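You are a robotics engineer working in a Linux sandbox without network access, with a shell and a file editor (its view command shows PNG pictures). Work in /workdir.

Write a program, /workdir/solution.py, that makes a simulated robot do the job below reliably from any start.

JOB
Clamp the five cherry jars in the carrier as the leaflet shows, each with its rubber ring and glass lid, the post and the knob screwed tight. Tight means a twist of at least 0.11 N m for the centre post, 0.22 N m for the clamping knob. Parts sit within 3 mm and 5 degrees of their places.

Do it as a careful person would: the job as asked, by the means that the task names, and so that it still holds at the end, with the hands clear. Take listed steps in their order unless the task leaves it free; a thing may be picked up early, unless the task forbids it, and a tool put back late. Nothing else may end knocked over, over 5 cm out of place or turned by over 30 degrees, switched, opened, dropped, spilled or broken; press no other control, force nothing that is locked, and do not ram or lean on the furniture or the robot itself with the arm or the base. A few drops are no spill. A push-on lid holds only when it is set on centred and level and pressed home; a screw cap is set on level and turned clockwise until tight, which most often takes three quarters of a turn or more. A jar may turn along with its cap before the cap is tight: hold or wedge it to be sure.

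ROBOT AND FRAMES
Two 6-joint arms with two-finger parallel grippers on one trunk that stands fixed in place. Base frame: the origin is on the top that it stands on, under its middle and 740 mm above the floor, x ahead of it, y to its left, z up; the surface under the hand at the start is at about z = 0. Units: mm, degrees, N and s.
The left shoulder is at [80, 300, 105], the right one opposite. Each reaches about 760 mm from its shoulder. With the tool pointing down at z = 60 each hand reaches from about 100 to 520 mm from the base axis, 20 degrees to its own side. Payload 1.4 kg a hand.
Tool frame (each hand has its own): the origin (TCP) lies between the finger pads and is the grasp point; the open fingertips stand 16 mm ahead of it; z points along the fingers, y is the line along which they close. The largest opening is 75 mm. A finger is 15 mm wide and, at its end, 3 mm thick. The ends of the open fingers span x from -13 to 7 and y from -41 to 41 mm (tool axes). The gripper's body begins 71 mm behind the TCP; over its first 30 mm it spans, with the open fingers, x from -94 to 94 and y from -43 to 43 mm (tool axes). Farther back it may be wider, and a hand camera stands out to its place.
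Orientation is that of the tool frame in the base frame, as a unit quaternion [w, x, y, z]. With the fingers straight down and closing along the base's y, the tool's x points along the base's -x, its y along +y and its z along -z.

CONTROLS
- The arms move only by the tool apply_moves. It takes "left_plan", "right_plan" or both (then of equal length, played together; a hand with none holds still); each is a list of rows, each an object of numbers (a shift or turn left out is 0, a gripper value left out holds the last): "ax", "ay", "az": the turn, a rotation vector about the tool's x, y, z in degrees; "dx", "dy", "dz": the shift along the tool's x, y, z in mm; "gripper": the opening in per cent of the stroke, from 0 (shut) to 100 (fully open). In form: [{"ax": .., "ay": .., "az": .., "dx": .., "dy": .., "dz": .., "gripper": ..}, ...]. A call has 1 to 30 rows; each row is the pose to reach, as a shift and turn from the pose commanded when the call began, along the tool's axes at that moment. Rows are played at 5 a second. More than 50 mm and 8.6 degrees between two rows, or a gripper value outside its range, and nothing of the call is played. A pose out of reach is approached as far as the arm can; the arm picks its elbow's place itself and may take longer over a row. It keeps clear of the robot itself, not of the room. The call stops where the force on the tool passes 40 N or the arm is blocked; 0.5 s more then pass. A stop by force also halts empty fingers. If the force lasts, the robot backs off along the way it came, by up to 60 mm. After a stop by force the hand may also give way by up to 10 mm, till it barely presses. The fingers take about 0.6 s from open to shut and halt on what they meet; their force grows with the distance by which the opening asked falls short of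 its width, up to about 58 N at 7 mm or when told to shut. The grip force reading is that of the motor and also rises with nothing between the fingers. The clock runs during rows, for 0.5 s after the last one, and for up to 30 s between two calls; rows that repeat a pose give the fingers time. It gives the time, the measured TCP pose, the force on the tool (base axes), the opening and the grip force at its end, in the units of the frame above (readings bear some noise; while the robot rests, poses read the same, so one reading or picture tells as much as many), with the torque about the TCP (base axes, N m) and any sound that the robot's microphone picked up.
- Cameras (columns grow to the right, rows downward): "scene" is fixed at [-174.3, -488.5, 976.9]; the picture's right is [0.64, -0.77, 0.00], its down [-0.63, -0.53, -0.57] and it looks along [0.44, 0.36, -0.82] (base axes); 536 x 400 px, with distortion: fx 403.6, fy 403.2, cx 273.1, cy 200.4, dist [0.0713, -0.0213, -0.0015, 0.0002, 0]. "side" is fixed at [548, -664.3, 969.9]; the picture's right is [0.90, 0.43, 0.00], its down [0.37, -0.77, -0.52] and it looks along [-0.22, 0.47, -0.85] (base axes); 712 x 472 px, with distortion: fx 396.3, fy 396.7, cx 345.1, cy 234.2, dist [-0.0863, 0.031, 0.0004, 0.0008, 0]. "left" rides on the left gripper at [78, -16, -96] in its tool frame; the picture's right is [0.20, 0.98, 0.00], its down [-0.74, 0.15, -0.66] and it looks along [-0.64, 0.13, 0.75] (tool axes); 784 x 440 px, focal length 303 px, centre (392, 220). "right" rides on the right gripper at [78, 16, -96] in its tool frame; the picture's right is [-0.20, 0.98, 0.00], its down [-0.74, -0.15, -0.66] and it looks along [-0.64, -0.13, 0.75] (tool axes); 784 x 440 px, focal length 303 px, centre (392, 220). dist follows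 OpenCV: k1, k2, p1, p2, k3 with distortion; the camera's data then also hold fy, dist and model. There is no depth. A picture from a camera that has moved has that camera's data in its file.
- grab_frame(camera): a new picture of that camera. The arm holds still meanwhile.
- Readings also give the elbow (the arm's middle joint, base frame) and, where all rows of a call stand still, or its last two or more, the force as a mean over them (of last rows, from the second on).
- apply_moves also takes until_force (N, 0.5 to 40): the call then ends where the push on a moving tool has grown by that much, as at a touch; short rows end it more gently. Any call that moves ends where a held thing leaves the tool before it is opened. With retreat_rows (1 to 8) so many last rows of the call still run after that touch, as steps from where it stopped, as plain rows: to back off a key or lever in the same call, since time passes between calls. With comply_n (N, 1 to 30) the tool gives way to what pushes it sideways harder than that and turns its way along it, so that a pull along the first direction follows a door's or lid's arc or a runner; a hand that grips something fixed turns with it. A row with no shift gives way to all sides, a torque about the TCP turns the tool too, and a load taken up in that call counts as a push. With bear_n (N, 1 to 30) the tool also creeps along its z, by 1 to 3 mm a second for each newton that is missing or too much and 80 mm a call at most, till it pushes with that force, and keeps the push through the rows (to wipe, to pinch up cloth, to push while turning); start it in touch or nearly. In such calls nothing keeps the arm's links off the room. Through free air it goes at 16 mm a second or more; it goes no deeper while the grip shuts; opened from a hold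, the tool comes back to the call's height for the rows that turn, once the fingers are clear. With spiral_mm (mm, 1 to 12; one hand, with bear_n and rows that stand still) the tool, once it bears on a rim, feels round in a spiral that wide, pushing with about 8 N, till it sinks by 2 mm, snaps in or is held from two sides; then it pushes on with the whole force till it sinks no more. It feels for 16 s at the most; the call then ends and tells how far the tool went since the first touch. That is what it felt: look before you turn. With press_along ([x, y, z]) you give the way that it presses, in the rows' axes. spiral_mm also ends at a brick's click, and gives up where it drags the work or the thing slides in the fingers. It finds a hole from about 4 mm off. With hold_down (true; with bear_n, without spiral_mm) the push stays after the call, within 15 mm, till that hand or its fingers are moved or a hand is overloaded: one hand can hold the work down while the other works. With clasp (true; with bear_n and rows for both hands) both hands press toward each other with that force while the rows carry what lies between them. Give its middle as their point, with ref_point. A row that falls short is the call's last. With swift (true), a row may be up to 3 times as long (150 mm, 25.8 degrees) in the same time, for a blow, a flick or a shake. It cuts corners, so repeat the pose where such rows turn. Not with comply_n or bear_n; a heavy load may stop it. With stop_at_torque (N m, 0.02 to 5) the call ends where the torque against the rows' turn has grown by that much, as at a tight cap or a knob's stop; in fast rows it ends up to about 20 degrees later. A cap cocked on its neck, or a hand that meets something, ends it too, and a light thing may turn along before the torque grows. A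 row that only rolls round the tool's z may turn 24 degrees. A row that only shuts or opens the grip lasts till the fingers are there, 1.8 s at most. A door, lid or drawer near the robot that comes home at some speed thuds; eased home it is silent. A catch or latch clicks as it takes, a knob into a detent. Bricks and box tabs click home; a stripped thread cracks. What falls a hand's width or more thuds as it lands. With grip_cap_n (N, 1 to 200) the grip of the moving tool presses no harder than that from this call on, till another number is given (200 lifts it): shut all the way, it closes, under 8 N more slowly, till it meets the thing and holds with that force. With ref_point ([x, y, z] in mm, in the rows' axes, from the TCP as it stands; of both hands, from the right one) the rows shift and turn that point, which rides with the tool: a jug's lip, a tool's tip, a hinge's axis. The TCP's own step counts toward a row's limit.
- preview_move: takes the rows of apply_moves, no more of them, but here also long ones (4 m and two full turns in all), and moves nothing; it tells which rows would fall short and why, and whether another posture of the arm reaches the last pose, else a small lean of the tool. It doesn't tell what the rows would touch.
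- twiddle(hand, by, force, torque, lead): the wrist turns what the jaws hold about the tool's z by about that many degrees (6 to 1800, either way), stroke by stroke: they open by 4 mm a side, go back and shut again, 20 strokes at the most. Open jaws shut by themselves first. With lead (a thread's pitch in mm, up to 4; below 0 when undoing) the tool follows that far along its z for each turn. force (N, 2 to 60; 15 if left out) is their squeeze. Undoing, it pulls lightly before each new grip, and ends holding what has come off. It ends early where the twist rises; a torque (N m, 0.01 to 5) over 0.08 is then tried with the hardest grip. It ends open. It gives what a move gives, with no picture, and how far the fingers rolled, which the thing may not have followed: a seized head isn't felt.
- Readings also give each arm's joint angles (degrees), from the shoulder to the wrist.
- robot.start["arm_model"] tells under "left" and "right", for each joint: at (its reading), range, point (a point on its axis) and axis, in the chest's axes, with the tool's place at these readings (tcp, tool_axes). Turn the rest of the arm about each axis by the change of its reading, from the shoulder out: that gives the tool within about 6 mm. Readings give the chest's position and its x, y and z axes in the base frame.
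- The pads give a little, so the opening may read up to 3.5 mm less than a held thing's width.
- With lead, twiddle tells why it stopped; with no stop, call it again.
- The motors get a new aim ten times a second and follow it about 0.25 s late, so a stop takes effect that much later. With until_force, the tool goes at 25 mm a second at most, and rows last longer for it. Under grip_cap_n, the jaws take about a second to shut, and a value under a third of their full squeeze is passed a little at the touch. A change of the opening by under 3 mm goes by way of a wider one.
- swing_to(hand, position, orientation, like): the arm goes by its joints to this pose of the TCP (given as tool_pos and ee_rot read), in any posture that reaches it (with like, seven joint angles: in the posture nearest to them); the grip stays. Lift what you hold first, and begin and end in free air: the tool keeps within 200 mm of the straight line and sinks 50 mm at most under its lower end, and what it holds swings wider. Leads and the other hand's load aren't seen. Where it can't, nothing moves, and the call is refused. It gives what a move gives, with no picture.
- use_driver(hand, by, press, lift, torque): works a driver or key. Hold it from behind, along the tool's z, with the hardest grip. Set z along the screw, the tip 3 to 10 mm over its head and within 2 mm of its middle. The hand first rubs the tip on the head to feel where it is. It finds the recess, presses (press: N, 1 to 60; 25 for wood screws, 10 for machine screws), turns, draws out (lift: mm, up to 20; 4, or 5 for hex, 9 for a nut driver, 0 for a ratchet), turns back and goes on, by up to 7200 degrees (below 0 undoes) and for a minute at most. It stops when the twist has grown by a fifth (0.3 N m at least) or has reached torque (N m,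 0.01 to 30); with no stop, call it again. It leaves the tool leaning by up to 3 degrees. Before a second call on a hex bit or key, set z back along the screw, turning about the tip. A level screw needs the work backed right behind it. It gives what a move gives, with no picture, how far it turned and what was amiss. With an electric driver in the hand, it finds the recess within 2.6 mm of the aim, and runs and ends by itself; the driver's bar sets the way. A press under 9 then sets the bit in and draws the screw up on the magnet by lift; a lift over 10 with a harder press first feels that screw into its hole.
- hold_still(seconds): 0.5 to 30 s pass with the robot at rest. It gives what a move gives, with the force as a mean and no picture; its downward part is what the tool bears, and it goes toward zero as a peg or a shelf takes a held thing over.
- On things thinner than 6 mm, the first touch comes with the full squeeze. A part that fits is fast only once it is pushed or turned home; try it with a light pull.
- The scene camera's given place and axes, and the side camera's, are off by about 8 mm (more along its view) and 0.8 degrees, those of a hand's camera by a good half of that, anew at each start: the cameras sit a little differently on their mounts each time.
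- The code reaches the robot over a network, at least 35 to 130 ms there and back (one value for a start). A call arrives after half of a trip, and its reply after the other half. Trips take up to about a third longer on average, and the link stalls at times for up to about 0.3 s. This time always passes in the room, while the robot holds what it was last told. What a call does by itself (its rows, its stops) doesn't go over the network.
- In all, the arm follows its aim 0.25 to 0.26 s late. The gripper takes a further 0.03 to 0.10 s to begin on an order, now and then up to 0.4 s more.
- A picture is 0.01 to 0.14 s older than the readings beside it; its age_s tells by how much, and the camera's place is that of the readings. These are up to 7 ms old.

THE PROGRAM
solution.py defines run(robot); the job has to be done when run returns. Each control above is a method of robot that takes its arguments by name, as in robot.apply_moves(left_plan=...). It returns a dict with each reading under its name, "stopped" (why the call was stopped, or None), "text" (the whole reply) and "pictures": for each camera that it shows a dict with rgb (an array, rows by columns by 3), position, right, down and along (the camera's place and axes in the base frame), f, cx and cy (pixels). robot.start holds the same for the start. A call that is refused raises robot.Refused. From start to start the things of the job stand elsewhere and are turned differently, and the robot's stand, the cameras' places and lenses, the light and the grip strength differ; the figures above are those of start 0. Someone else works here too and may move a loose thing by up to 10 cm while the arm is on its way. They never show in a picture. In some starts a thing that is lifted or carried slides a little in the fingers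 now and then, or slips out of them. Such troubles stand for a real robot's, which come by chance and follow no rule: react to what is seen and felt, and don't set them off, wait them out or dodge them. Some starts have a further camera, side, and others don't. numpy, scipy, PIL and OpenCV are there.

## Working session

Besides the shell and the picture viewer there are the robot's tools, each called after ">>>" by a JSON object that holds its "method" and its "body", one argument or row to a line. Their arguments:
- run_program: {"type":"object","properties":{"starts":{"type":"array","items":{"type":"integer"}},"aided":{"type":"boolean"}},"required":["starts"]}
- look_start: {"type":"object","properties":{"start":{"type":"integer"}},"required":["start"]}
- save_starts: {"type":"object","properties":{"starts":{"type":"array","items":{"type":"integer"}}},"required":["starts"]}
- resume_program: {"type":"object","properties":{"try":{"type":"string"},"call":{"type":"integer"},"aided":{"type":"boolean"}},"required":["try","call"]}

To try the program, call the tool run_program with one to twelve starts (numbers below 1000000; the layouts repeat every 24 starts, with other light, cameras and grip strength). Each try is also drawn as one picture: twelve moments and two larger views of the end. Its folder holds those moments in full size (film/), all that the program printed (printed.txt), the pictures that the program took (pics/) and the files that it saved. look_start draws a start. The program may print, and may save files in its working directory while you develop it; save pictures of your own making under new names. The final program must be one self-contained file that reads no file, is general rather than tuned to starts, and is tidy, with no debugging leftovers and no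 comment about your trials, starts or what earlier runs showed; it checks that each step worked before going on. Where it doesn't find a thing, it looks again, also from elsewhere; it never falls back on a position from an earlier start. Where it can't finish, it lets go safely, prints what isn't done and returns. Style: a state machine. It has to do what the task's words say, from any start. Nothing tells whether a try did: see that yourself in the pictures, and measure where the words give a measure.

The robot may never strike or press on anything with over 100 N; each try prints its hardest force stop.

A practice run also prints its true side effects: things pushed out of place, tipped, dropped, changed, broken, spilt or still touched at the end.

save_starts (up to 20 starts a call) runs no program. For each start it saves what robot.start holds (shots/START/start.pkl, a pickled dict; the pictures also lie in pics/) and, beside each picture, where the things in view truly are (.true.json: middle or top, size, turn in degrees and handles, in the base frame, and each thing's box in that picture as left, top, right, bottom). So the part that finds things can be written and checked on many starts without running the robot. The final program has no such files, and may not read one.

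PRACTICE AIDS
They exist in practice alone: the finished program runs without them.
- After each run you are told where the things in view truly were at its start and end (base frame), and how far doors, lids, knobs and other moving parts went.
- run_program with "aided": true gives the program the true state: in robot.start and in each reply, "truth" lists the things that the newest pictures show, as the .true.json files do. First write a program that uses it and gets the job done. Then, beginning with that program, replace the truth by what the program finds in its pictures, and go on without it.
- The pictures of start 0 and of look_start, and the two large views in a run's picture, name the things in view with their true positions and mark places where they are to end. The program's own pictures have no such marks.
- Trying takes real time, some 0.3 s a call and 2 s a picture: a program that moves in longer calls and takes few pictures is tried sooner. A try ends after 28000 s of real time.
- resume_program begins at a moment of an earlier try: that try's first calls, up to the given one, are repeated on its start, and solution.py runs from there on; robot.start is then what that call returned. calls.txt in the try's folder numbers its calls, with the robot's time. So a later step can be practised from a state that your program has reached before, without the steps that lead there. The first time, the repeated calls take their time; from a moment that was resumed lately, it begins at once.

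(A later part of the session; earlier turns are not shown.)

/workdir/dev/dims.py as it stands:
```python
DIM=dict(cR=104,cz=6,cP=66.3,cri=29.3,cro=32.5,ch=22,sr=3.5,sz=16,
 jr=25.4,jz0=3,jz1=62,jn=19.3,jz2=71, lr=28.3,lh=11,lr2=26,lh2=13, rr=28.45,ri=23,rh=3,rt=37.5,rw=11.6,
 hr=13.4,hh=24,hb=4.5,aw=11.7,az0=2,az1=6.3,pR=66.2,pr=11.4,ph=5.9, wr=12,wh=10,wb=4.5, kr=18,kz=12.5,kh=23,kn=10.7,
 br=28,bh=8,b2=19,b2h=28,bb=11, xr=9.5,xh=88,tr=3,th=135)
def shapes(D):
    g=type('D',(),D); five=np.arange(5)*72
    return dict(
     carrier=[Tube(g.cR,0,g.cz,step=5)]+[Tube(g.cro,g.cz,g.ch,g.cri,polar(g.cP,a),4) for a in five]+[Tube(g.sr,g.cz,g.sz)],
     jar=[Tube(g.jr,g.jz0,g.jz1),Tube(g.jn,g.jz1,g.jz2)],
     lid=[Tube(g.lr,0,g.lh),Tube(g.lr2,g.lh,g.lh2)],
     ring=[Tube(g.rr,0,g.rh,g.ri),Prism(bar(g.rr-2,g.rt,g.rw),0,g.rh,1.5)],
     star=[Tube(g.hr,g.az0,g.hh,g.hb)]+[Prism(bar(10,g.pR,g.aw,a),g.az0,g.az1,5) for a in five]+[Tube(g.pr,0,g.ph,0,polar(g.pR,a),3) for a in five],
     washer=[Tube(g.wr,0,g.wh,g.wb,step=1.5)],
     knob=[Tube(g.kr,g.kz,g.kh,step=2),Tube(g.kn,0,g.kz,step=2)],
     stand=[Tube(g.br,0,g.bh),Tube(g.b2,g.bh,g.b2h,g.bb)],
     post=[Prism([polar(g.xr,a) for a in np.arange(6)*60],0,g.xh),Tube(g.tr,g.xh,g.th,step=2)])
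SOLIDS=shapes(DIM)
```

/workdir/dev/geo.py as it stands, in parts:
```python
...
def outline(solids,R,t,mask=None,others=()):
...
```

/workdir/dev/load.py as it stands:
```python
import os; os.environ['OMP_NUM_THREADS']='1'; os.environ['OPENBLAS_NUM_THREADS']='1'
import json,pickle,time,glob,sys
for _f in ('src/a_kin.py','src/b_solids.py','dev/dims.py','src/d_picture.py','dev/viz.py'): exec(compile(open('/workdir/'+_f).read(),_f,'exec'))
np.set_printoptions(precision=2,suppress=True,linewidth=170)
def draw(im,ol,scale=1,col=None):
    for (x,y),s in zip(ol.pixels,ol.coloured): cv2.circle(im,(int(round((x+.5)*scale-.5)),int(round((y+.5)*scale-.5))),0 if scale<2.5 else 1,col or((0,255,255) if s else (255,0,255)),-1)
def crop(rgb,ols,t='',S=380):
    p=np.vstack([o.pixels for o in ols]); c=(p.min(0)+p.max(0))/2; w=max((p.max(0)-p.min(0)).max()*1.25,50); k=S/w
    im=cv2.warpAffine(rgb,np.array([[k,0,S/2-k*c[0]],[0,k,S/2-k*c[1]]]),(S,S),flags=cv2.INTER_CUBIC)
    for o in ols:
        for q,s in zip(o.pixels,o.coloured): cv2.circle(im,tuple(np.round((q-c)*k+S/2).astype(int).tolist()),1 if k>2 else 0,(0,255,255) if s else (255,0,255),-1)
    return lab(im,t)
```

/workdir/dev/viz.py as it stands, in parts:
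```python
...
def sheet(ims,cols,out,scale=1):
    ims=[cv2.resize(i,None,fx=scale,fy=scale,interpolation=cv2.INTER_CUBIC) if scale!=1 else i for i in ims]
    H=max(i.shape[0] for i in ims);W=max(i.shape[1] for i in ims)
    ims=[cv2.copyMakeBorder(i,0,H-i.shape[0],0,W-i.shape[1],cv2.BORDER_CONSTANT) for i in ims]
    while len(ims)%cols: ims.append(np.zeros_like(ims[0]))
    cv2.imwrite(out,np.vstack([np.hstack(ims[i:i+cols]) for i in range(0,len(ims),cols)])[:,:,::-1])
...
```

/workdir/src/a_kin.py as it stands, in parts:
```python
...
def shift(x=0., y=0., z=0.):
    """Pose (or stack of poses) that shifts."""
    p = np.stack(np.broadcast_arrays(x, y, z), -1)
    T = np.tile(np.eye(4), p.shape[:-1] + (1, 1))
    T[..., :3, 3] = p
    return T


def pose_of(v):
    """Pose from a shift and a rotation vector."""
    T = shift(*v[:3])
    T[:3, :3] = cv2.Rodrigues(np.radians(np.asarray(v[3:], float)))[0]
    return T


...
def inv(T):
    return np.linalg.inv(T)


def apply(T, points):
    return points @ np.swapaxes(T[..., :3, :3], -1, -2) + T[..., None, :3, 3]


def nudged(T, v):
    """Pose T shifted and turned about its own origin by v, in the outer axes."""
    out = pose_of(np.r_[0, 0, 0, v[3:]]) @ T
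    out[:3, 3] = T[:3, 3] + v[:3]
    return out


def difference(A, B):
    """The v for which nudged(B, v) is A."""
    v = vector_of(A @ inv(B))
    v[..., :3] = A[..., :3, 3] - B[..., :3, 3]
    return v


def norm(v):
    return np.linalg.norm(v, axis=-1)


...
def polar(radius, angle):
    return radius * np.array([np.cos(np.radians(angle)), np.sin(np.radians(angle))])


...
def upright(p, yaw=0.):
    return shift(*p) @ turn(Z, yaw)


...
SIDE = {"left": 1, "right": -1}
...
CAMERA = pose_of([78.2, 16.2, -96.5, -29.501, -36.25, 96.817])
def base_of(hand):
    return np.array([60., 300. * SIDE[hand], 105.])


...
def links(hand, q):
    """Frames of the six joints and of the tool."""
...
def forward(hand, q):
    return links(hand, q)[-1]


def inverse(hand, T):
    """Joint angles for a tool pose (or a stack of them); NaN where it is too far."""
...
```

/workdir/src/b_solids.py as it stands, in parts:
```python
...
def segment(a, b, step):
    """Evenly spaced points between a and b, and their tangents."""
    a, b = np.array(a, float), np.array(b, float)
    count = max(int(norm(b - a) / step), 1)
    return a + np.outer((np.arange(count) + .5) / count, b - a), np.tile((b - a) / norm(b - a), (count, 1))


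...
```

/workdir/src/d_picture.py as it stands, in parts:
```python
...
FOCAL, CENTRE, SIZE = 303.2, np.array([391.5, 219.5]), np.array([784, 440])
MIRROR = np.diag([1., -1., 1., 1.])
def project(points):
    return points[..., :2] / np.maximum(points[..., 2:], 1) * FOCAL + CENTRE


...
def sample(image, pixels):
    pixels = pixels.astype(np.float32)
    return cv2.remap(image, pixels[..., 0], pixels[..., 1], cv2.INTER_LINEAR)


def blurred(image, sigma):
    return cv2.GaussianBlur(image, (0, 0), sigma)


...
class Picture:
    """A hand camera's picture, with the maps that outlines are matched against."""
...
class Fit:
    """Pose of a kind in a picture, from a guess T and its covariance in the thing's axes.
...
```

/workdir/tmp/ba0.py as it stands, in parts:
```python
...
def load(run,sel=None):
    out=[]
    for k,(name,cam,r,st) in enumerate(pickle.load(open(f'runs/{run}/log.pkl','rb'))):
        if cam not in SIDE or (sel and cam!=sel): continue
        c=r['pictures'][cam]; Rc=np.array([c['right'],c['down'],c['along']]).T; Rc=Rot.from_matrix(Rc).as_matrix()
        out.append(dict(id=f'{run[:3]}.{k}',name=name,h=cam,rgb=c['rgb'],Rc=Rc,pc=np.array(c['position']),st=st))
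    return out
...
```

View /workdir/tmp/a.png

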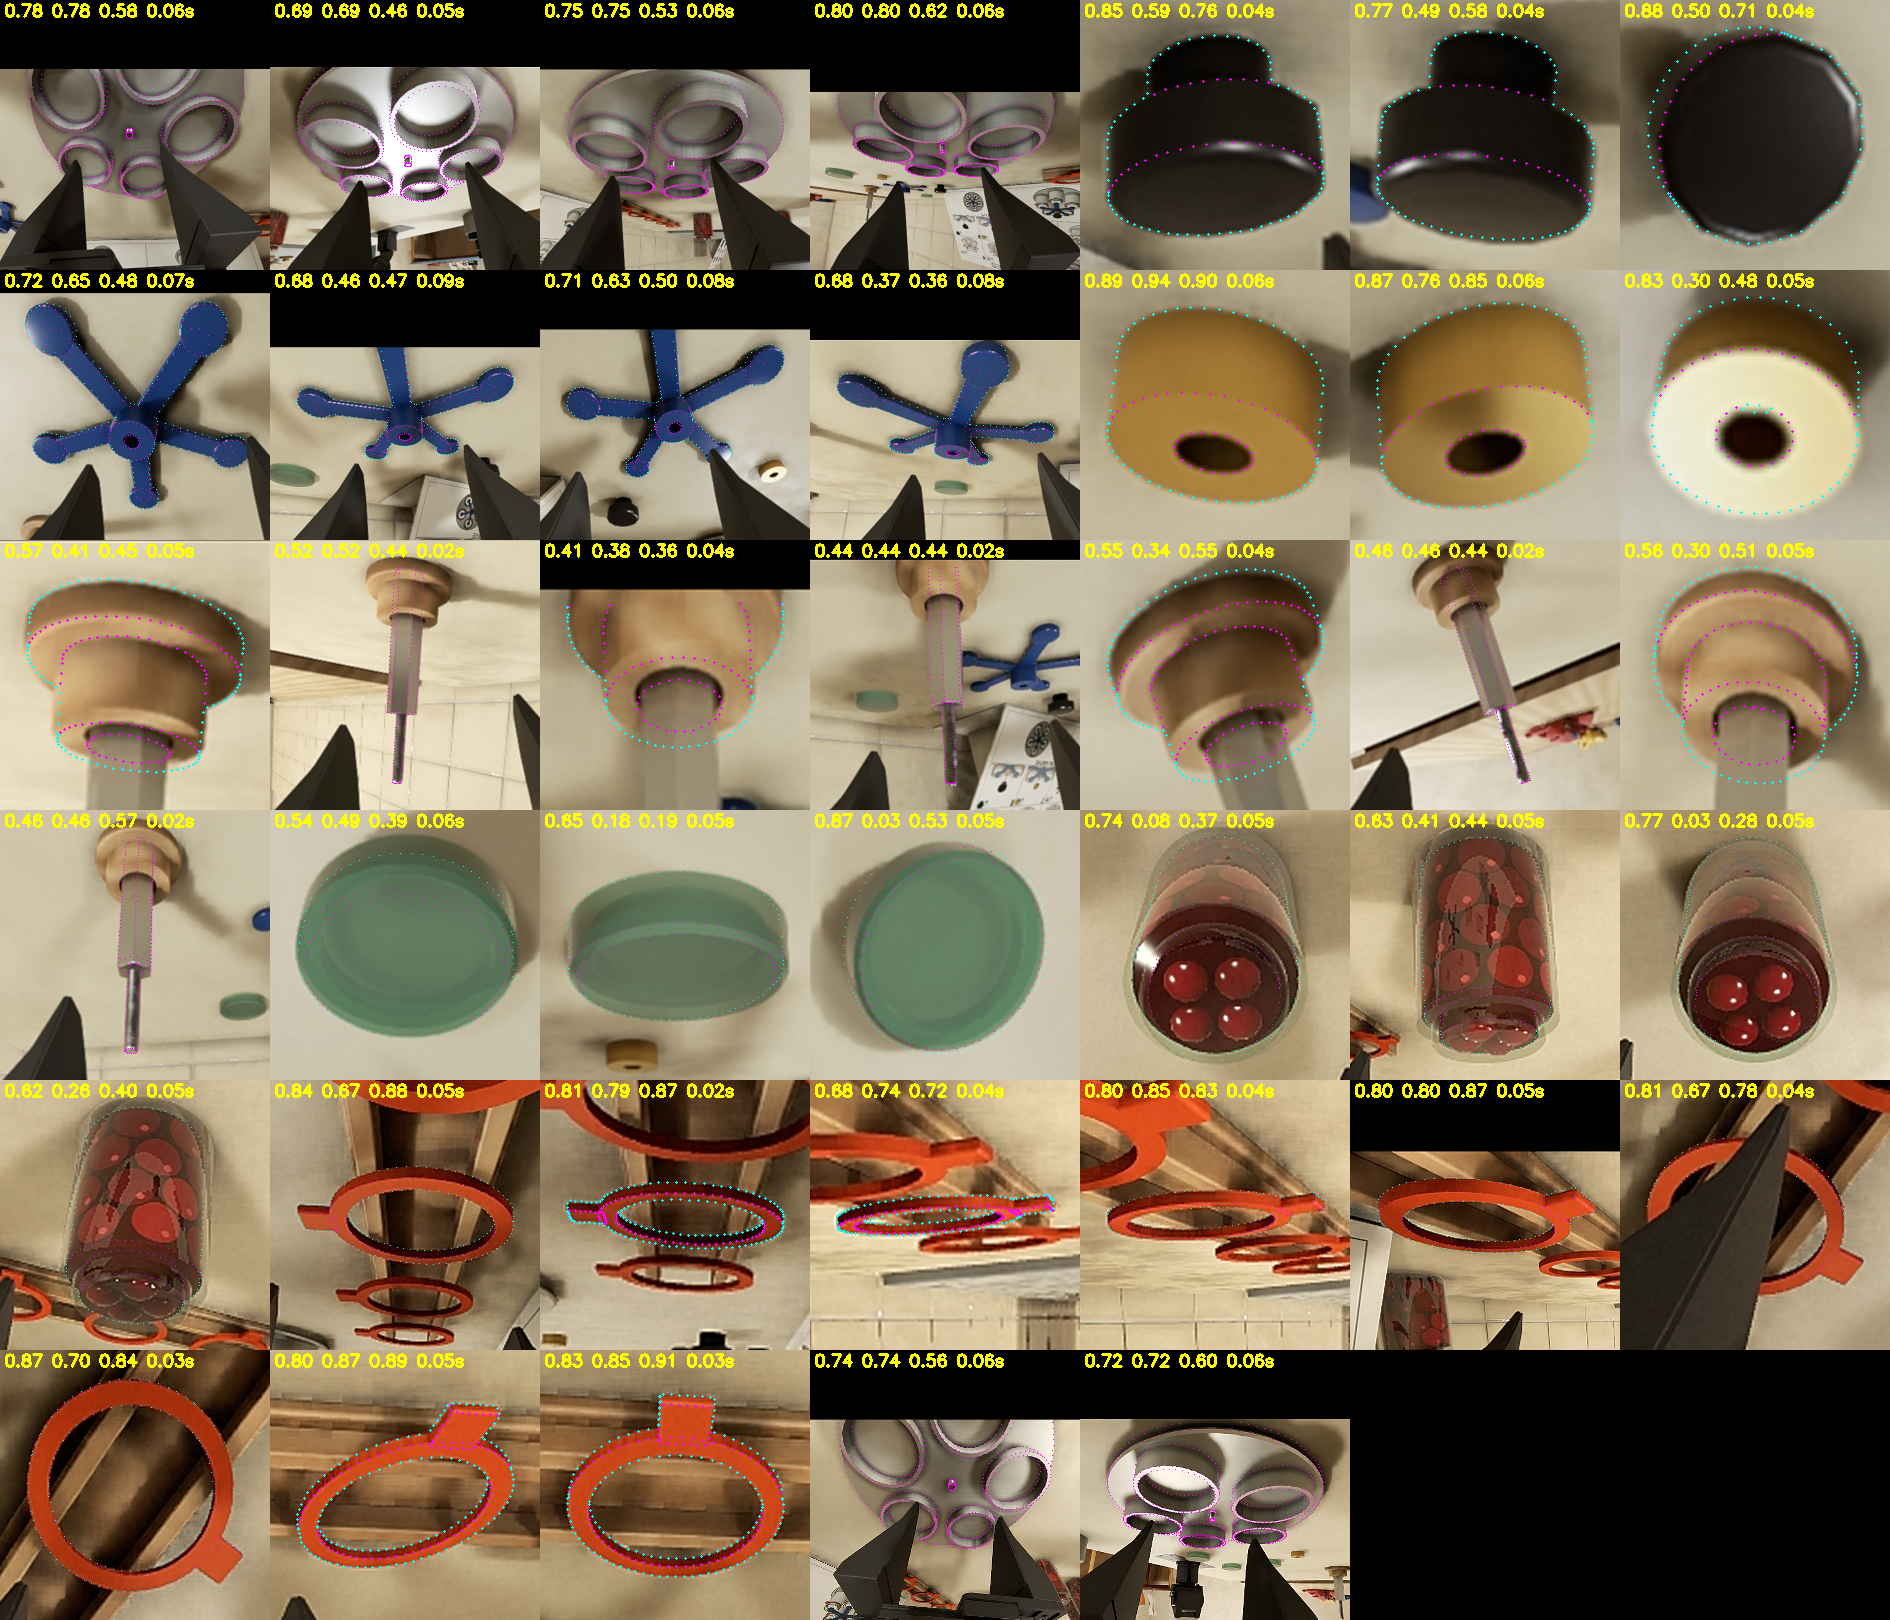

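```bash
cd /workdir; cat >> src/d_picture.py <<'E'


# ---------------------------------------------------------------- the hand's own fingers in its camera

FINGER_RIM = np.array([[5.29, 24.3, -59.53], [6.79, 22.54, -48.18], [6.62, 7.36, -11.44], [6.45, 2.75, 15.26],
                       [6.94, -.05, 15.62], [-4.44, -.04, 15.76], [-17.15, 0., 1.76], [-40.16, 1.53, -23.67],
                       [-50.96, 2.27, -35.73]])
FINGER_ROOT = np.array([[7, 0, -72], [7, 25, -72], [-94, 0, -60], [-94, 25, -60], [-70, 0, -48]])
PALM = np.array([[x, y, z] for x in (-94, 9) for y in (-62, 62) for z in (-66, -90)])


def nominal_mount(hand):
    return CAMERA if hand == "right" else MIRROR @ CAMERA @ np.diag([-1., 1., 1., 1.])


def finger_mask(mount, gap):
    """The pixels that the hand covers in its own camera."""
    mask = np.zeros(SIZE[::-1], np.uint8)
    finger = np.vstack([FINGER_RIM, FINGER_ROOT]) + [0, gap / 2, 0]
    for part in (finger[2:8], finger[[0, 1, 2, 7, 8, 9, 10, 11, 12, 13]], PALM):
        for side in (1, -1):
            pixels = project(apply(inv(mount), part * [1, side, 1]))
            cv2.fillConvexPoly(mask, cv2.convexHull(np.round(pixels).astype(np.int32)), 1)
    return cv2.dilate(mask, np.ones((9, 9), np.uint8)) > 0


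def find_mount(hand, pictures, gap):
    """Where the camera truly sits on the hand, from the outline of the open fingers."""
    grey = np.mean([np.log(picture.smooth.mean(2) + 20) for picture in pictures], 0)
    rim = FINGER_RIM + [0, gap / 2, 0]
    lines = [segment(*(rim[i:i + 2] * [1, side, 1])[::side], 2.2) for side in (1, -1) for i in range(1, len(rim) - 1)]
    points, tangents = (np.vstack(part) for part in zip(*lines))

    def pixels(mounts, along=0.):
        return project(apply(inv(mounts), points + along * tangents))

    nominal = nominal_mount(hand)
    along = pixels(nominal, .01) - pixels(nominal)
    normals = along[:, ::-1] * [-1, 1] / norm(along)[:, None]
    mounts = shift(*np.reshape(np.meshgrid(*[np.arange(-16, 16.1, 1.5)] * 3), (3, -1))) @ nominal
    soft, at = blurred(grey, 1.5), pixels(mounts)
    contrast = (sample(soft, at + 3 * normals) - sample(soft, at - 3 * normals)).mean(1)
    error = difference(mounts[contrast.argmax()], nominal)
    prior = np.diag(1 / np.array([6, 6, 6, .35, .35, .35]) ** 2)
    for reach in (6, 4, 3, 2, 2, 2):
        at = pixels(nudged(nominal, error))
        steps = np.arange(-reach - 1, reach + 1.01, .25)
        profile = np.exp(sample(grey, at[:, None] + steps[:, None] * normals[:, None]))
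        slope = profile[:, 4:] - profile[:, :-4]
        peak = np.maximum(slope - .8 * slope.max(1, keepdims=True), 0) + 1e-9
        offsets = peak @ steps[2:-2] / peak.sum(1)
        J = np.stack([((pixels(nudged(nominal, error + .01 * d)) - at) * normals).sum(1) / .01 for d in np.eye(6)], 1)
        weight = (slope.max(1) > 12) / (.3 * (1 + (3 * offsets / reach) ** 2)) ** 2
        error += np.linalg.solve(J.T @ (J * weight[:, None]) + prior, J.T @ (weight * offsets) - prior @ error)
    return nudged(nominal, error)
E
cat >> dev/load.py <<'E'
def cam_of(p):
    T=shift(*p['position']); T[:3,:3]=Rotation.from_matrix(np.array([p['right'],p['down'],p['along']]).T).as_matrix(); return T
def truth_things(tr):
    out=[]
    for t in tr:
        k=t['name'].split()[1]; p=np.array(list(t['centre'][:2])+[t['foot_top_z'][0]],float); y=t['yaw']
        if k=='ring': p[:2]-=polar(4.5,y)
        if k in('carrier','star'): y+=90
        out.append((k,upright(p,y)))
    return out
def adj(T):
    A=np.zeros((6,6)); R=T[:3,:3]; A[:3,:3]=A[3:,3:]=R; A[:3,3:]=np.radians(np.cross(T[:3,3],R.T).T); return A
E
cat > tmp/e1.py <<'E'
exec(open('dev/load.py').read())
out=[]; ims=[]
for run in sorted(glob.glob('runs/009_*'))[int(sys.argv[1])::2]:
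    V,tr=pickle.load(open(run+'/survey.pkl','rb')); OB=truth_things(tr)
    for h in SIDE:
        W=[v for v in V if v['hand']==h]; pics=[Picture(v['pic']['rgb']) for v in W]; tint=np.median([p.tint for p in pics],0); pics=[Picture(v['pic']['rgb'],tint) for v in W]
        M=find_mount(h,pics,74.9); mask=finger_mask(M,74.9); print(run,h,difference(M,nominal_mount(h)),tint,end=' ')
        im=W[1]['pic']['rgb'].copy(); im[mask^(cv2.erode(mask.astype(np.uint8),np.ones((3,3)))>0)]=(0,255,0); ims.append(im)
        for k,(v,pic) in enumerate(zip(W,pics)):
            pic.hidden=mask; q=inverse(h,cam_of(v['pic'])@inv(nominal_mount(h))); C0=forward(h,q+[0,3,-3.5,4,0,0])@M
            best=None
            P0=np.diag([8,8,5,1.8,1.8,1.8])**2
            C=C0.copy(); 
            for rep in range(2):
                P=P0.copy() if rep==0 else P*4+np.diag([1,1,1,.15,.15,.15])**2; fits=[]
                order=sorted(range(len(OB)),key=lambda i:(OB[i][0]in('carrier','jar'))*300+norm((inv(C)@OB[i][1])[:3,3]))
                for i in order:
                    kind,T=OB[i]; R=inv(C)@T
                    if R[2,3]<50 or norm(R[:3,3])>650: continue
                    A=-adj(inv(R)); N=np.diag([.3,.3,.1,.05,.05,.4])**2; S=A@P@A.T+N
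                    f=Fit(pic,kind,R,S,[(kk,inv(C)@TT) for j,(kk,TT) in enumerate(OB) if j!=i and kk=='jar' and norm(TT[:3,3]-T[:3,3])<200])
                    if not f.in_view or f.edge<.5 or f.surprise>4.5 or f.outline.share<.5 or f.colour<.1: continue
                    K=P@A.T@np.linalg.inv(np.eye(6)+f.information@S); C=C@pose_of(K@f.pull); P=P-K@f.information@A@P
                    fits.append((i,kind,T,R,f.information,f.pull,f.edge,f.colour,f.agreement))
            out.append(dict(run=run,h=h,k=k,q=q,M=M,C=C,P=P,fits=fits,tint=tint)); print(len(fits),end=' ')
        print()
pickle.dump(out,open(f'tmp/e1_{sys.argv[1]}.pkl','wb'))
if sys.argv[1]=='0': sheet(ims[:6],3,'tmp/a.png',.7)
E
timeout 550 python tmp/e1.py 1 > tmp/o1.txt 2>&1 & timeout 550 python tmp/e1.py 0; wait; cat tmp/o1.txt
```

```text
runs/009_start24 left [-2.36 -5.68  0.53 -0.07  0.25 -0.01] [ 0.09 -0.17] 1 1 4 3 7 8 5 8 1 
runs/009_start24 right [ 6.99  1.29  0.02 -0.52  0.38 -0.06] [ 0.09 -0.18] 4 4 3 4 4 3 2 4 2 
runs/009_start28 left [-2.04 -2.98 -2.39 -0.21 -0.5   0.09] [ 0.1  -0.22] 0 1 6 3 7 9 5 7 2 
runs/009_start28 right [ 1.14 -2.08 -2.52  0.32 -0.23 -0.22] [ 0.09 -0.21] 0 5 3 2 3 6 3 3 1 
runs/009_start30 left [ 0.13 -0.68  1.63  0.11  0.34 -0.08] [ 0.09 -0.23] 0 4 2 7 5 10 9 10 9 
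runs/009_start30 right [-4.07 -4.31  3.13 -0.28  0.62  0.04] [ 0.09 -0.21] 0 4 5 0 5 4 1 1 0 
runs/009_start37 left [-0.07  2.8   6.59  0.18 -0.19  0.35] [ 0.07 -0.12] 1 6 8 0 6 5 1 2 0 
runs/009_start37 right [-1.58 -2.34  1.79 -0.21  0.51  0.15] [ 0.07 -0.12] 1 6 8 6 6 6 0 2 3 
runs/009_start40 left [ 0.99 -0.43  1.14 -0.29  0.17  0.68] [ 0.08 -0.19] 0 3 6 3 8 9 5 10 3 
runs/009_start40 right [ 3.3   1.77 -4.08  0.22  0.1   0.03] [ 0.08 -0.21] 1 5 5 1 5 3 3 4 0 
runs/009_start44 left [ 3.87 -0.49  4.12 -0.17  0.57 -0.16] [ 0.1  -0.24] 1 3 6 8 9 9 9 11 7 
runs/009_start44 right [-0.55 -0.96  0.08 -0.06  0.29 -0.24] [ 0.11 -0.27] 1 3 4 0 5 4 2 3 0 
runs/009_start27 left [ 4.6  -2.08  1.19 -0.05  0.04  0.38] [ 0.08 -0.19] 0 2 9 2 10 9 3 5 1 
runs/009_start27 right [-3.1  -2.29  1.72 -0.17  0.18  0.2 ] [ 0.12 -0.24] 0 7 7 3 8 7 3 3 2 
runs/009_start29 left [ 7.49  1.49 -7.33 -0.01 -0.71  0.02] [ 0.13 -0.23] 0 7 8 1 6 7 3 3 0 
runs/009_start29 right [ 5.94  0.63 -1.96 -0.19 -0.16 -0.16] [ 0.13 -0.22] 0 8 7 3 3 3 5 6 2 
runs/009_start33 left [-3.32  5.07  4.53  0.25  0.36  0.09] [ 0.09 -0.2 ] 0 4 7 3 8 7 8 6 2 
runs/009_start33 right [ 2.19  2.15 -5.46  0.04 -0.05 -0.32] [ 0.16 -0.24] 2 5 3 1 3 6 4 3 0 
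runs/009_start38 left [ 1.21 -4.76 -2.63 -0.34  0.01  0.26] [ 0.12 -0.18] 1 7 8 0 6 3 0 2 0 
runs/009_start38 right [-3.6   3.15  2.1  -0.2  -0.1   0.14] [ 0.07 -0.14] 1 2 8 4 7 2 3 5 2 
runs/009_start42 left [ 5.94  2.69 -3.55  0.71  0.2  -0.11] [ 0.09 -0.16] 1 3 9 1 8 9 3 5 0 
runs/009_start42 right [-1.14  6.01 -1.95  0.28  0.32 -0.36] [ 0.13 -0.2 ] 0 5 5 3 2 5 2 5 1 
runs/009_start46 left [-2.47  3.2  -3.72  0.31  0.39  0.01] [ 0.14 -0.25] 0 1 4 4 7 9 6 7 3 
runs/009_start46 right [ 1.75  0.41  2.73  0.1  -0.2   0.33] [ 0.16 -0.26] 1 6 3 1 5 4 2 4 0 
```

View /workdir/tmp/a.png

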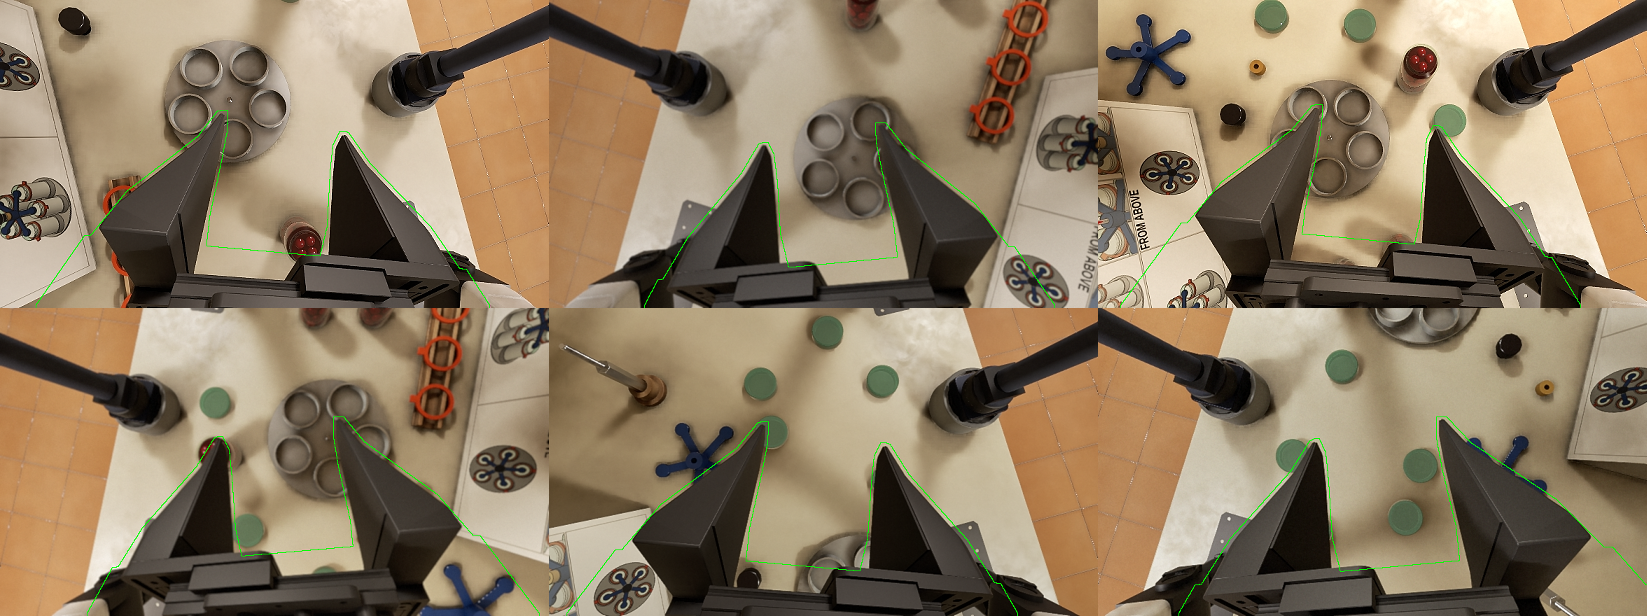

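```bash
cd /workdir; cat > tmp/e2.py <<'E'
exec(open('dev/load.py').read())
R=sum([pickle.load(open(f'tmp/e1_{i}.pkl','rb')) for i in(0,1)],[])
G={}
for v in R:
    if len(v['fits'])<3: continue
    T=v['C']@inv(v['M']); v['dq']=inverse(v['h'],T)-v['q']; v['e']=difference(T,forward(v['h'],v['q'])); G.setdefault((v['run'][-2:],v['h']),[]).append(v)
if __name__=='__main__':
  np.set_printoptions(precision=1)
  for k,W in sorted(G.items()): 
    d=np.array([v['dq'] for v in W]); print(k,len(W),np.median(d,0),d.std(0))
  for k in (('44','left'),('30','left'),('33','left')):
    for v in G[k]: print(v['q'].round(0),v['dq'],v['e'],np.sqrt(np.diag(v['P'])))
E
python tmp/e2.py
```

```text
('24', 'left') 6 [-1.8  1.3 -0.5  1.7 -0.4 -1.6] [0.8 1.2 1.9 1.1 0.3 0.9]
('24', 'right') 7 [ 0.8  2.3 -0.9  2.4  1.1 -1.7] [1.1 1.2 2.1 1.  1.4 1.3]
('27', 'left') 5 [ 2.1 -0.9 -0.1 -0.2  1.3  1.2] [0.7 1.  0.9 0.6 0.5 0.7]
('27', 'right') 7 [-0.2  2.1 -1.2  1.5 -1.1  1.9] [1.1 0.7 1.8 1.7 0.6 1.5]
('28', 'left') 6 [ 0.8 -0.4  0.6 -0.1  1.5  3.7] [0.6 0.7 0.8 0.7 0.5 0.6]
('28', 'right') 6 [-1.3  0.7  0.1 -0.3 -0.4  3.3] [1.  1.2 1.4 0.7 0.8 1. ]
('29', 'left') 6 [-0.8  0.8 -0.7  1.4 -0.8 -0.4] [0.8 0.4 0.6 0.5 0.2 0.8]
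('29', 'right') 7 [-0.3  0.  -0.1  0.3 -1.7 -0.5] [3.7 2.5 1.8 1.4 2.7 3.6]
('30', 'left') 7 [ 1.4 -1.   0.  -0.5  1.5  3.3] [0.9 2.3 1.5 0.9 0.3 1. ]
('30', 'right') 4 [-0.  -0.3  0.8  0.1  0.6 -1.9] [1.  3.3 2.2 1.7 0.7 1.7]
('33', 'left') 7 [-1.9  0.1 -0.1  0.6 -3.9  3.5] [0.7 1.  1.5 0.5 0.4 0.9]
('33', 'right') 6 [ 0.9  0.6  1.4  0.1  0.4 -3.7] [0.8 0.9 1.5 0.9 0.7 0.8]
('37', 'left') 4 [-0.4  2.2 -2.   2.8 -0.9 -1.3] [0.9 0.7 1.3 1.3 0.3 1.3]
('37', 'right') 6 [-1.7 -0.3 -0.1  0.3 -3.   0. ] [0.8 0.7 1.  1.  0.6 0.8]
('38', 'left') 4 [ 0.7 -2.   1.3 -1.7  0.1 -2. ] [0.8 1.8 1.7 1.3 0.5 1.4]
('38', 'right') 5 [-1.2 -2.2  1.  -1.8 -1.  -2.9] [1.7 6.1 7.7 3.9 1.  1.6]
('40', 'left') 8 [-0.3  2.4 -1.8  2.4  0.1 -1.7] [1.4 0.9 1.5 1.2 0.9 1.8]
('40', 'right') 6 [ 0.5 -0.1  0.7 -0.2  0.6 -1.2] [0.5 0.8 1.1 0.8 0.6 0.7]
('42', 'left') 6 [ 0.7  2.6 -1.6  1.9  3.5  1.6] [1.1 0.3 1.4 1.6 0.7 1.6]
('42', 'right') 5 [ 1.2  2.2 -1.2  1.4 -0.1  3.7] [1.4 0.7 1.4 1.2 0.2 1.7]
('44', 'left') 8 [-0.4  0.3 -0.3  1.  -0.9 -0.3] [0.3 1.6 0.7 0.7 0.5 0.7]
('44', 'right') 5 [-0.1 -0.2  0.1  0.2  1.1  0.1] [0.2 0.8 0.6 0.4 0.3 0.4]
('46', 'left') 7 [-0.9  2.3 -1.1  2.5  0.2 -3.8] [1.  1.9 3.1 1.8 0.8 1.3]
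('46', 'right') 5 [-0.9  0.7 -0.8  1.6 -1.5  1. ] [0.7 1.1 1.7 1.1 0.6 0.6]
[-22.  -0.  95.  80.  44. -90.] [-0.2  5.   0.3 -0.7 -0.4  1.8] [  9.8  -4.4 -26.1   1.7   2.9  -1.5] [1.8 2.5 1.6 0.4 0.2 0.1]
[ -0.  15.  75.  82.  45. -90.] [-0.5  0.6 -1.3  1.4 -1.9 -0.4] [-0.5 -0.2 -2.6  1.9  0.9  0. ] [0.5 0.6 0.3 0.1 0.1 0. ]
[  6. -16. 104.  83. -10. -86.] [-0.7  0.2 -0.2  0.8 -1.1 -0.3] [-2.2  0.4 -0.5  0.9  0.8 -0.2] [0.4 0.5 0.5 0.1 0.1 0.1]
[ 30.   8.  86.  82.  45. -90.] [-0.3  0.4 -0.7  1.2 -1.2 -0.2] [-1.3 -0.5 -2.2  0.5  1.5 -0. ] [0.3 0.4 0.2 0.1 0.  0. ]
[ 58.  -3.  95.  83.  42. -90.] [-0.6  0.3 -0.4  1.1 -1.1 -0.5] [-0.4 -2.6 -2.6 -0.6  1.6 -0.1] [0.3 0.5 0.3 0.1 0.  0. ]
[  88.   11.   73.   82.   40. -105.] [ 0.   0.   1.1  0.8 -0.5 -0.1] [-1.1 -3.3 -7.6 -1.9  0.5  0.2] [0.5 0.8 0.6 0.1 0.1 0.1]
[ 45. -18. 104.  83.  10.  85.] [-0.2  0.2 -0.1  0.9 -0.4 -0.1] [-2.6 -2.  -0.7 -0.5  1.  -0. ] [0.3 0.3 0.3 0.1 0.  0. ]
[  6.  15.  78.  81. -44. 105.] [-0.7  0.6 -1.2  1.8 -0.7 -0.5] [ 0.4 -3.4  2.8  0.6  0.9 -0.3] [1.  0.9 0.4 0.2 0.2 0.1]
[-22.  -0.  95.  80.  44. -90.] [ 0.9  5.2 -3.4  1.2  1.7  3.9] [15.7 -3.9 -5.1 -1.3  0.8 -1.9] [1.8 1.6 1.1 0.2 0.2 0.1]
[  6. -16. 104.  83. -10. -85.] [ 1.1 -1.8  0.4 -1.   1.5  1.7] [-0.7 -0.1  5.1 -0.9 -2.2 -0.8] [0.4 0.4 0.2 0.1 0.1 0. ]
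[ 30.   7.  86.  82.  44. -90.] [ 1.4 -1.4  1.  -0.7  0.9  2.3] [-5.   4.2  5.2  0.8 -2.8 -0.4] [0.7 0.9 0.6 0.1 0.1 0. ]
[ 58.  -3.  96.  82.  42. -90.] [ 2.4 -0.2 -0.2  0.4  1.4  3.5] [-6.9  6.5  4.8  1.5 -2.2 -0.3] [0.3 0.4 0.2 0.1 0.  0. ]
[  88.   11.   73.   82.   40. -105.] [ 2.4  1.4 -1.5  0.6  1.9  3.3] [-11.4   6.9   3.1   1.7  -1.2  -0.5] [0.4 0.5 0.4 0.1 0.1 0. ]
[ 45. -18. 104.  83.  10.  85.] [ 3.  -1.   0.  -0.5  2.1  3.3] [-2.3  5.9  3.9  0.6 -2.5 -0.6] [0.4 0.3 0.2 0.1 0.  0. ]
[  6.  15.  78.  81. -43. 105.] [ 0.3 -1.5  1.2 -1.6  1.5  1. ] [-1.1 -0.6  0.3 -1.3 -1.4 -0.6] [0.6 0.6 0.3 0.1 0.1 0. ]
[-22.  -0.  95.  80.  45. -90.] [-2.4  1.4 -2.1  0.8 -4.8  3.3] [-3.3 -3.1 -9.5  3.8 -3.9 -4.4] [0.8 0.6 0.2 0.1 0.1 0.1]
[  0.  15.  75.  82.  45. -90.] [-1.6  0.4 -0.7  0.6 -3.9  3.8] [-5.  -3.6 -9.6  4.2 -2.3 -3.9] [0.5 0.5 0.2 0.1 0.1 0. ]
[  6. -15. 104.  82. -10. -85.] [-3.3  1.4 -1.4  1.9 -4.   1.6] [-3.4 -1.3  0.1  4.   2.5 -4.3] [1.2 1.1 1.  0.2 0.2 0.1]
[ 30.   8.  85.  82.  45. -90.] [-1.9  0.1 -0.1  0.6 -3.9  3.5] [ -4.9  -7.8 -10.1   4.4   0.3  -4.2] [0.4 0.4 0.3 0.1 0.1 0. ]
[ 58.  -3.  95.  83.  42. -90.] [-1.6 -0.3  0.8  0.6 -3.7  3.9] [ -4.6  -9.5 -11.9   3.3   2.5  -4.3] [0.3 0.4 0.3 0.1 0.  0. ]
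[  88.   12.   72.   82.   40. -105.] [-0.8 -1.4  3.   0.3 -3.4  4.8] [ -1.3 -13.2 -14.9   1.4   4.1  -3.7] [0.6 0.8 0.7 0.1 0.1 0.1]
[ 45. -18. 104.  83.  10.  85.] [-2.3 -0.7  0.7  0.8 -3.6  3.2] [-4.1 -1.1 -0.1  2.7  3.1 -4.7] [0.7 0.8 0.8 0.1 0.1 0.1]
```

```bash
cd /workdir; cat > tmp/e3.py <<'E'
__name__='x'; exec(open('tmp/e2.py').read())
V0,OB,D=pickle.load(open('tmp/ba3.pkl','rb'))
def feats(h,q):
    L=links(h,q); T=L[6]; p=T[:3,3]; ax=[L[0][:3,2],L[1][:3,1],L[2][:3,1],L[3][:3,1],-L[4][:3,0],-L[5][:3,2]]
    rot=lambda a,o:np.r_[np.radians(np.cross(a,p-o)),a]; sh=lambda a:np.r_[a,0,0,0]
    J=[rot(a,l[:3,3]) for a,l in zip(ax,L)]; F={}; o=[l[:3,3] for l in L]
    ms=[(1.4,(o[1]+o[2])/2,1),(1.0,(o[2]+o[3])/2,2),(.45,(o[3]+o[4])/2,3),(.35,o[4]+T[:3,:3]@[0,0,20],4),(.7,o[4]+T[:3,:3]@[5,0,80],5)]
    g=[sum(m*ax[j]@np.cross((c-o[j])/1000,[0,0,-9.81]) for m,c,k in ms if k>=j) for j in range(6)]
    for j in range(6):
        F[f'off{j+1}']=J[j]; F[f'gain{j+1}']=J[j]*(q[j]-[0,15,85,75,0,0][j])/57.3
        F[f'cos{j+1}']=J[j]*(1-np.cos(np.radians(q[j]-[0,15,85,75,0,0][j])))
        F[f'tw{j+1}a'],F[f'tw{j+1}b']=[rot(a,o[j]) for a in L[j][:3,:3].T if abs(a@ax[j])<.5]
    for j in (1,2,3,4): F[f'grav{j+1}']=J[j]*(g[j]-[0,7,5,0,0][j])/[1,5,5,1,1][j]
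    for i,n in enumerate('xyz'): F['base'+n]=sh(np.eye(3)[i]); F['tool'+n]=sh(T[:3,i]); F['arm'+n]=sh(L[0][:3,i])
    for i,n in enumerate('xy'): F['tilt'+n]=rot(np.eye(3)[i],base_of(h)); F['trot'+n]=rot(T[:3,i],p)
    F['len2']=sh(L[1][:3,2]); F['len3']=sh(L[2][:3,0]); F['len4']=sh(L[3][:3,2])
    return F
DS=[]
for k,W in sorted(G.items()):
    rows=[]
    for v in W:
        if len(v['fits'])<4 or v['k']<2: continue
        F=feats(v['h'],v['q']+v['dq']/2); T=v['C']@inv(v['M']); A=np.zeros((6,6)); A[:3,:3]=A[3:,3:]=T[:3,:3]; A=A@adj(v['M'])
        rows.append((np.array(list(F.values())).T,v['e'],A@v['P']@A.T*2,v))
    if len(rows)>2: DS.append((k,rows))
N=list(F); s2=np.array([3. if n[:3]=='off' else 4. if n[:3] in('bas','too','arm','len') else .3 for n in N]); mu=np.zeros(len(N)); r2=np.array([.5]*3+[.02]*3); wt={}
for it in range(300):
    E=[];C=[];RR=[]
    for k,rows in DS:
        Ws=[np.linalg.inv(P+np.diag(r2))*wt.get(id(v),1) for F,e,P,v in rows]
        c=np.linalg.inv(np.diag(1/s2)+sum(F.T@W@F for (F,e,P,v),W in zip(rows,Ws))); th=c@(mu/s2+sum(F.T@W@e for (F,e,P,v),W in zip(rows,Ws))); E.append(th); C.append(np.diag(c))
        for (F,e,P,v),W in zip(rows,Ws):
            r=e-F@th; W0=np.linalg.inv(P+np.diag(r2)); wt[id(v)]=(5+6)/(5+r@W0@r+np.trace(W0@F@c@F.T)); K=np.diag(r2)@W0; RR.append(wt[id(v)]*((K@r)**2+np.diag(K@F@c@F.T@K.T))+r2-np.diag(K)*r2); v['res']=r
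    E=np.array(E); mu=E.mean(0)*np.array([n[:3] in('off','gra','bas','too') for n in N]); s2=((E-mu)**2).sum(0)/(1-np.array(C)/s2).sum(0)+1e-6; r2=np.mean(RR,0)
print([(n,round(m,2),round(s,2)) for n,m,s in zip(N,mu.tolist(),np.sqrt(s2).tolist()) if s>.04 or abs(m)>.1]); print(np.sqrt(r2),np.percentile(np.abs([v['res'] for k,r in DS for *_,v in r]),[50,90],axis=0),np.sort(list(wt.values()))[:8])
idx=[i for i in range(len(N)) if s2[i]>.3**2]; np.set_printoptions(precision=1); print([N[i] for i in idx])
for (k,r),t in zip(DS,E): print(k,t[idx])
E
python tmp/e3.py
```

```text
[('off1', -0.06, 0.3), ('tw1a', -0.0, 0.14), ('off2', 0.39, 0.36), ('cos2', -0.0, 0.14), ('tw2a', 0.0, 0.17), ('tw2b', 0.0, 0.12), ('off3', 0.61, 0.57), ('tw3a', 0.0, 1.04), ('off4', 0.89, 1.76), ('off5', -0.04, 0.88), ('gain5', -0.0, 0.48), ('tw5a', -0.0, 0.05), ('tw5b', 0.0, 0.55), ('off6', 0.35, 1.7), ('grav2', 0.15, 0.21), ('grav5', 0.17, 0.0), ('basex', 5.23, 8.83), ('toolx', -0.55, 0.56), ('basey', -0.42, 2.99), ('basez', -0.13, 0.0), ('toolz', -0.47, 0.0), ('tiltx', 0.0, 0.15), ('tilty', -0.0, 0.96), ('troty', -0.0, 0.04), ('len3', 0.0, 0.85)]
[0.04 0.16 0.23 0.01 0.01 0.03] [[0.45 0.32 0.34 0.06 0.07 0.05]
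 [2.27 1.49 2.14 0.31 0.49 0.18]] [0.04 0.08 0.13 0.14 0.21 0.28 0.32 0.32]
['off2', 'off3', 'tw3a', 'off4', 'off5', 'gain5', 'tw5b', 'off6', 'basex', 'toolx', 'basey', 'tilty', 'len3']
('24', 'left') [ 0.2  1.2  0.4  2.7  0.1 -0.1 -0.   0.6 13.8 -0.3 -1.6 -0.7 -0.3]
('24', 'right') [ 0.8  1.2 -0.8  3.1  0.2 -0.5  0.2 -2.  15.9 -0.7  3.3 -1.3  0.1]
('27', 'left') [ 0.4  0.1 -0.3 -1.3  0.3 -0.2  0.1 -0.7 -4.5 -0.6  1.7 -1.  -0.2]
('27', 'right') [ 0.7  0.7  0.3  2.1 -0.4  0.  -0.2  1.9 10.6 -0.5 -4.5 -1.1  0.5]
('28', 'left') [ 0.6  0.5 -0.4 -0.7  0.7 -0.2 -0.2  2.7 -3.  -0.4 -0.1 -1.1 -0.3]
('29', 'left') [-0.1  0.9  0.3  1.4 -0.5  0.  -0.   0.6  7.6 -0.6 -1.4 -0.4 -0.6]
('29', 'right') [ 0.   0.3  0.5  0.1 -0.7 -0.4  0.1 -0.2  2.1 -0.6 -1.8 -0.5 -0.1]
('30', 'left') [ 0.7 -0.2  0.  -1.4  1.  -0.7 -0.1  0.9 -6.6  0.1 -0.  -1.   1.1]
('30', 'right') [-0.2  1.  -0.6  0.3  0.1 -0.   0.2 -1.9  4.2 -0.6  1.9 -0.4 -0.9]
('33', 'left') [ 0.4  0.1  2.5  0.9 -1.3 -0.3 -0.4  4.1  3.5 -0.5 -7.1 -0.5  0.2]
('37', 'left') [ 0.1  1.2  0.6  2.2 -0.3  0.   0.1 -0.8 12.1 -0.6  0.1 -0.7 -0.2]
('37', 'right') [ 0.5  0.1  1.9 -0.1 -1.1 -0.7 -0.1  1.2 -0.2 -0.8 -4.8 -0.8  0.1]
('38', 'right') [  0.4  -0.6   0.2  -3.2  -0.5  -0.4   0.1  -0.3 -16.1  -0.   -2.   -0.4   0.4]
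('40', 'left') [ 0.9  1.2  0.3  3.5  0.  -0.3  0.2 -1.4 18.2 -0.4  3.2 -1.5 -0.5]
('40', 'right') [ 0.1  0.7 -0.3 -0.3  0.1 -0.6  0.2 -1.2  1.2 -1.3  0.9 -1.  -0.2]
('42', 'left') [ 0.7  1.6 -1.4  1.9  1.1 -0.3 -0.1  1.4 14.   0.   5.1 -1.5  0.1]
('42', 'right') [-0.1  0.9  0.3  2.5  0.  -0.5 -0.2  2.  14.4 -0.7  2.  -0.8 -0.2]
('44', 'left') [ 0.5  0.4  0.6  1.1 -0.4 -0.7  0.   0.   4.4  0.  -1.2 -1.1  0.7]
('44', 'right') [ 0.5  0.5 -0.8  0.   0.7 -0.1 -0.   0.6  0.8 -0.5  0.9 -1.1  0.1]
('46', 'left') [ 0.6  0.9  0.3  3.8  0.6 -0.6  0.3 -2.2 17.8 -1.   0.7 -1.   0.1]
('46', 'right') [ 0.5  0.2  0.6  0.3 -0.6 -0.  -0.2  1.8 -0.2 -1.4 -4.2 -0.7  0.3]
```

```bash
cd /workdir; python - <<'E'
s=open('tmp/e3.py').read()
s=s.replace("    return F\n","    return {k:v for k,v in F.items() if k[:3] in KEEP}\n").replace("DS=[]","KEEP=sys.argv[1].split(','); DS=[]")
s+='''
print([ (k,(np.array(list(feats(k[1],np.array([0,24.7,75,80,0,0.])).values())).T@t)[:3]) for (k,r),t in zip(DS,E)])
for k,rows in DS:
    for F,e,P,v in rows:
        if wt[id(v)]<.3: print(k,v['k'],v['res'],np.sqrt(np.diag(P)),[f[1] for f in v['fits']])
'''
open('tmp/e4.py','w').write(s)
E
python tmp/e4.py off,bas,gra,too,gai
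```

```text
[('off1', -0.08, 0.4), ('gain1', -0.0, 0.09), ('off3', 0.42, 0.41), ('off4', 0.7, 1.82), ('off5', -0.22, 1.55), ('gain5', -0.0, 0.14), ('off6', 0.33, 1.86), ('grav5', 0.29, 0.0), ('basex', 2.97, 8.37), ('toolx', -0.5, 0.6), ('basey', -0.25, 2.68), ('tooly', 0.1, 1.01), ('basez', -0.25, 0.0), ('toolz', -1.42, 0.0)]
[0.11 0.2  0.83 0.35 0.13 0.04] [[0.43 0.29 0.91 0.35 0.15 0.06]
 [2.14 1.35 3.27 0.89 0.56 0.18]] [0.15 0.2  0.24 0.29 0.31 0.35 0.35 0.36]
['off1', 'off3', 'off4', 'off5', 'off6', 'basex', 'toolx', 'basey', 'tooly']
('24', 'left') [-0.   0.8  2.6  0.1  0.5 11.3 -0.2 -2.1  0. ]
('24', 'right') [ 0.6  1.   2.8  0.6 -1.9 11.9 -0.5  1.3  1.1]
('27', 'left') [ 0.3 -0.1 -1.6  1.  -0.8 -7.2 -0.3  1.4 -0. ]
('27', 'right') [-0.   0.5  1.9 -1.2  2.1  8.1 -0.5 -4.2  1.1]
('28', 'left') [ 0.1  0.5 -1.   1.5  2.8 -5.2 -0.   0.2 -0.2]
('29', 'left') [ 0.1  0.6  1.4 -0.4  0.8  6.6 -0.5 -1.5  1.3]
('29', 'right') [-0.4  0.4 -0.1 -1.5 -0.5  1.5  0.1  0.1 -1.3]
('30', 'left') [ 0.1 -0.2 -1.9  1.1  0.8 -8.7 -0.3  1.1  0. ]
('30', 'right') [-0.2  0.5  0.4  0.4 -2.3  3.  -0.5  2.6 -1.7]
('33', 'left') [-0.9  0.3  0.8 -3.6  4.7  2.3 -0.3 -5.3 -0.5]
('37', 'left') [ 0.1  0.8  2.3 -0.5 -0.8 10.5 -0.6 -0.2  0.3]
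('37', 'right') [-0.8  0.2 -0.5 -3.2  1.4 -2.4 -0.8 -3.9  0.9]
('38', 'right') [ -0.3  -0.3  -3.7  -0.8  -0.5 -17.5  -0.2  -1.5  -0.3]
('40', 'left') [-0.2  1.   3.2  0.2 -1.7 14.5 -0.2  3.7 -0.1]
('40', 'right') [-0.2  0.2 -0.2 -0.  -1.6 -1.1 -1.2  1.2 -0.7]
('42', 'left') [ 0.7  1.   1.8  3.4  1.6 10.4 -0.3  5.1 -0.4]
('42', 'right') [-0.2  0.5  2.1 -0.8  2.5 10.7 -1.   0.   2.1]
('44', 'left') [-0.3  0.1  0.8 -0.9 -0.1  2.  -0.  -0.7 -0.1]
('44', 'right') [ 0.1  0.1 -0.   1.1  0.5 -1.3 -0.3  1.   0.1]
('46', 'left') [ 0.1  0.7  3.5  0.5 -2.6 15.1 -1.2  0.8 -0.5]
('46', 'right') [-0.3  0.2 -0.1 -1.8  2.2 -2.2 -1.5 -4.4  1. ]
[(('24', 'left'), array([-2.8, -2.1,  0.2])), (('24', 'right'), array([-3.3,  2.5, -0.3])), (('27', 'left'), array([ 0.1, -0.3,  0.5])), (('27', 'right'), array([-1.3,  1.9,  1. ])), (('28', 'left'), array([-2.8, -1.6, -1.2])), (('29', 'left'), array([-1.1,  2.4,  0.1])), (('29', 'right'), array([ 0.4,  0.1, -0.3])), (('30', 'left'), array([ 0.3, -0.5,  0.8])), (('30', 'right'), array([-0.1, -3.3, -0.4])), (('33', 'left'), array([-2. ,  2.9,  0.6])), (('37', 'left'), array([-1.7,  1.5,  0.1])), (('37', 'right'), array([-0. ,  2.6,  0.2])), (('38', 'right'), array([-0.6, -1.4, -0.3])), (('40', 'left'), array([-2.5,  0.4,  0.2])), (('40', 'right'), array([-0. , -2. ,  0.4])), (('42', 'left'), array([-0.9,  0.1, -0.9])), (('42', 'right'), array([0.8, 5.2, 0.9])), (('44', 'left'), array([-1.6, -0. ,  1.4])), (('44', 'right'), array([-1.4, -1.2,  0.9])), (('46', 'left'), array([-1.4, -2.6,  1.3])), (('46', 'right'), array([-1.2,  1.6,  0.5]))]
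('24', 'right') 7 [-0.6  1.  -6.   1.2 -0.7 -0. ] [0.7 0.4 0.7 0.1 0.1 0.1] ['lid', 'lid', 'lid', 'carrier']
('33', 'left') 6 [-1.8 -1.4 -4.3 -0.7 -0.3  0.1] [0.9 0.7 1.  0.1 0.1 0.1] ['ring', 'ring', 'ring', 'ring', 'jar', 'jar', 'jar', 'jar']
('38', 'right') 2 [ 4.5  0.7  2.6 -0.4  1.1 -0.1] [1.  0.7 0.6 0.1 0.2 0.1] ['ring', 'ring', 'ring', 'ring', 'ring', 'jar', 'jar', 'jar']
('42', 'right') 5 [ 2.  -1.4 -2.8  0.5  0.8  0. ] [0.6 0.5 0.9 0.1 0.1 0.1] ['lid', 'lid', 'lid', 'ring', 'carrier']
```

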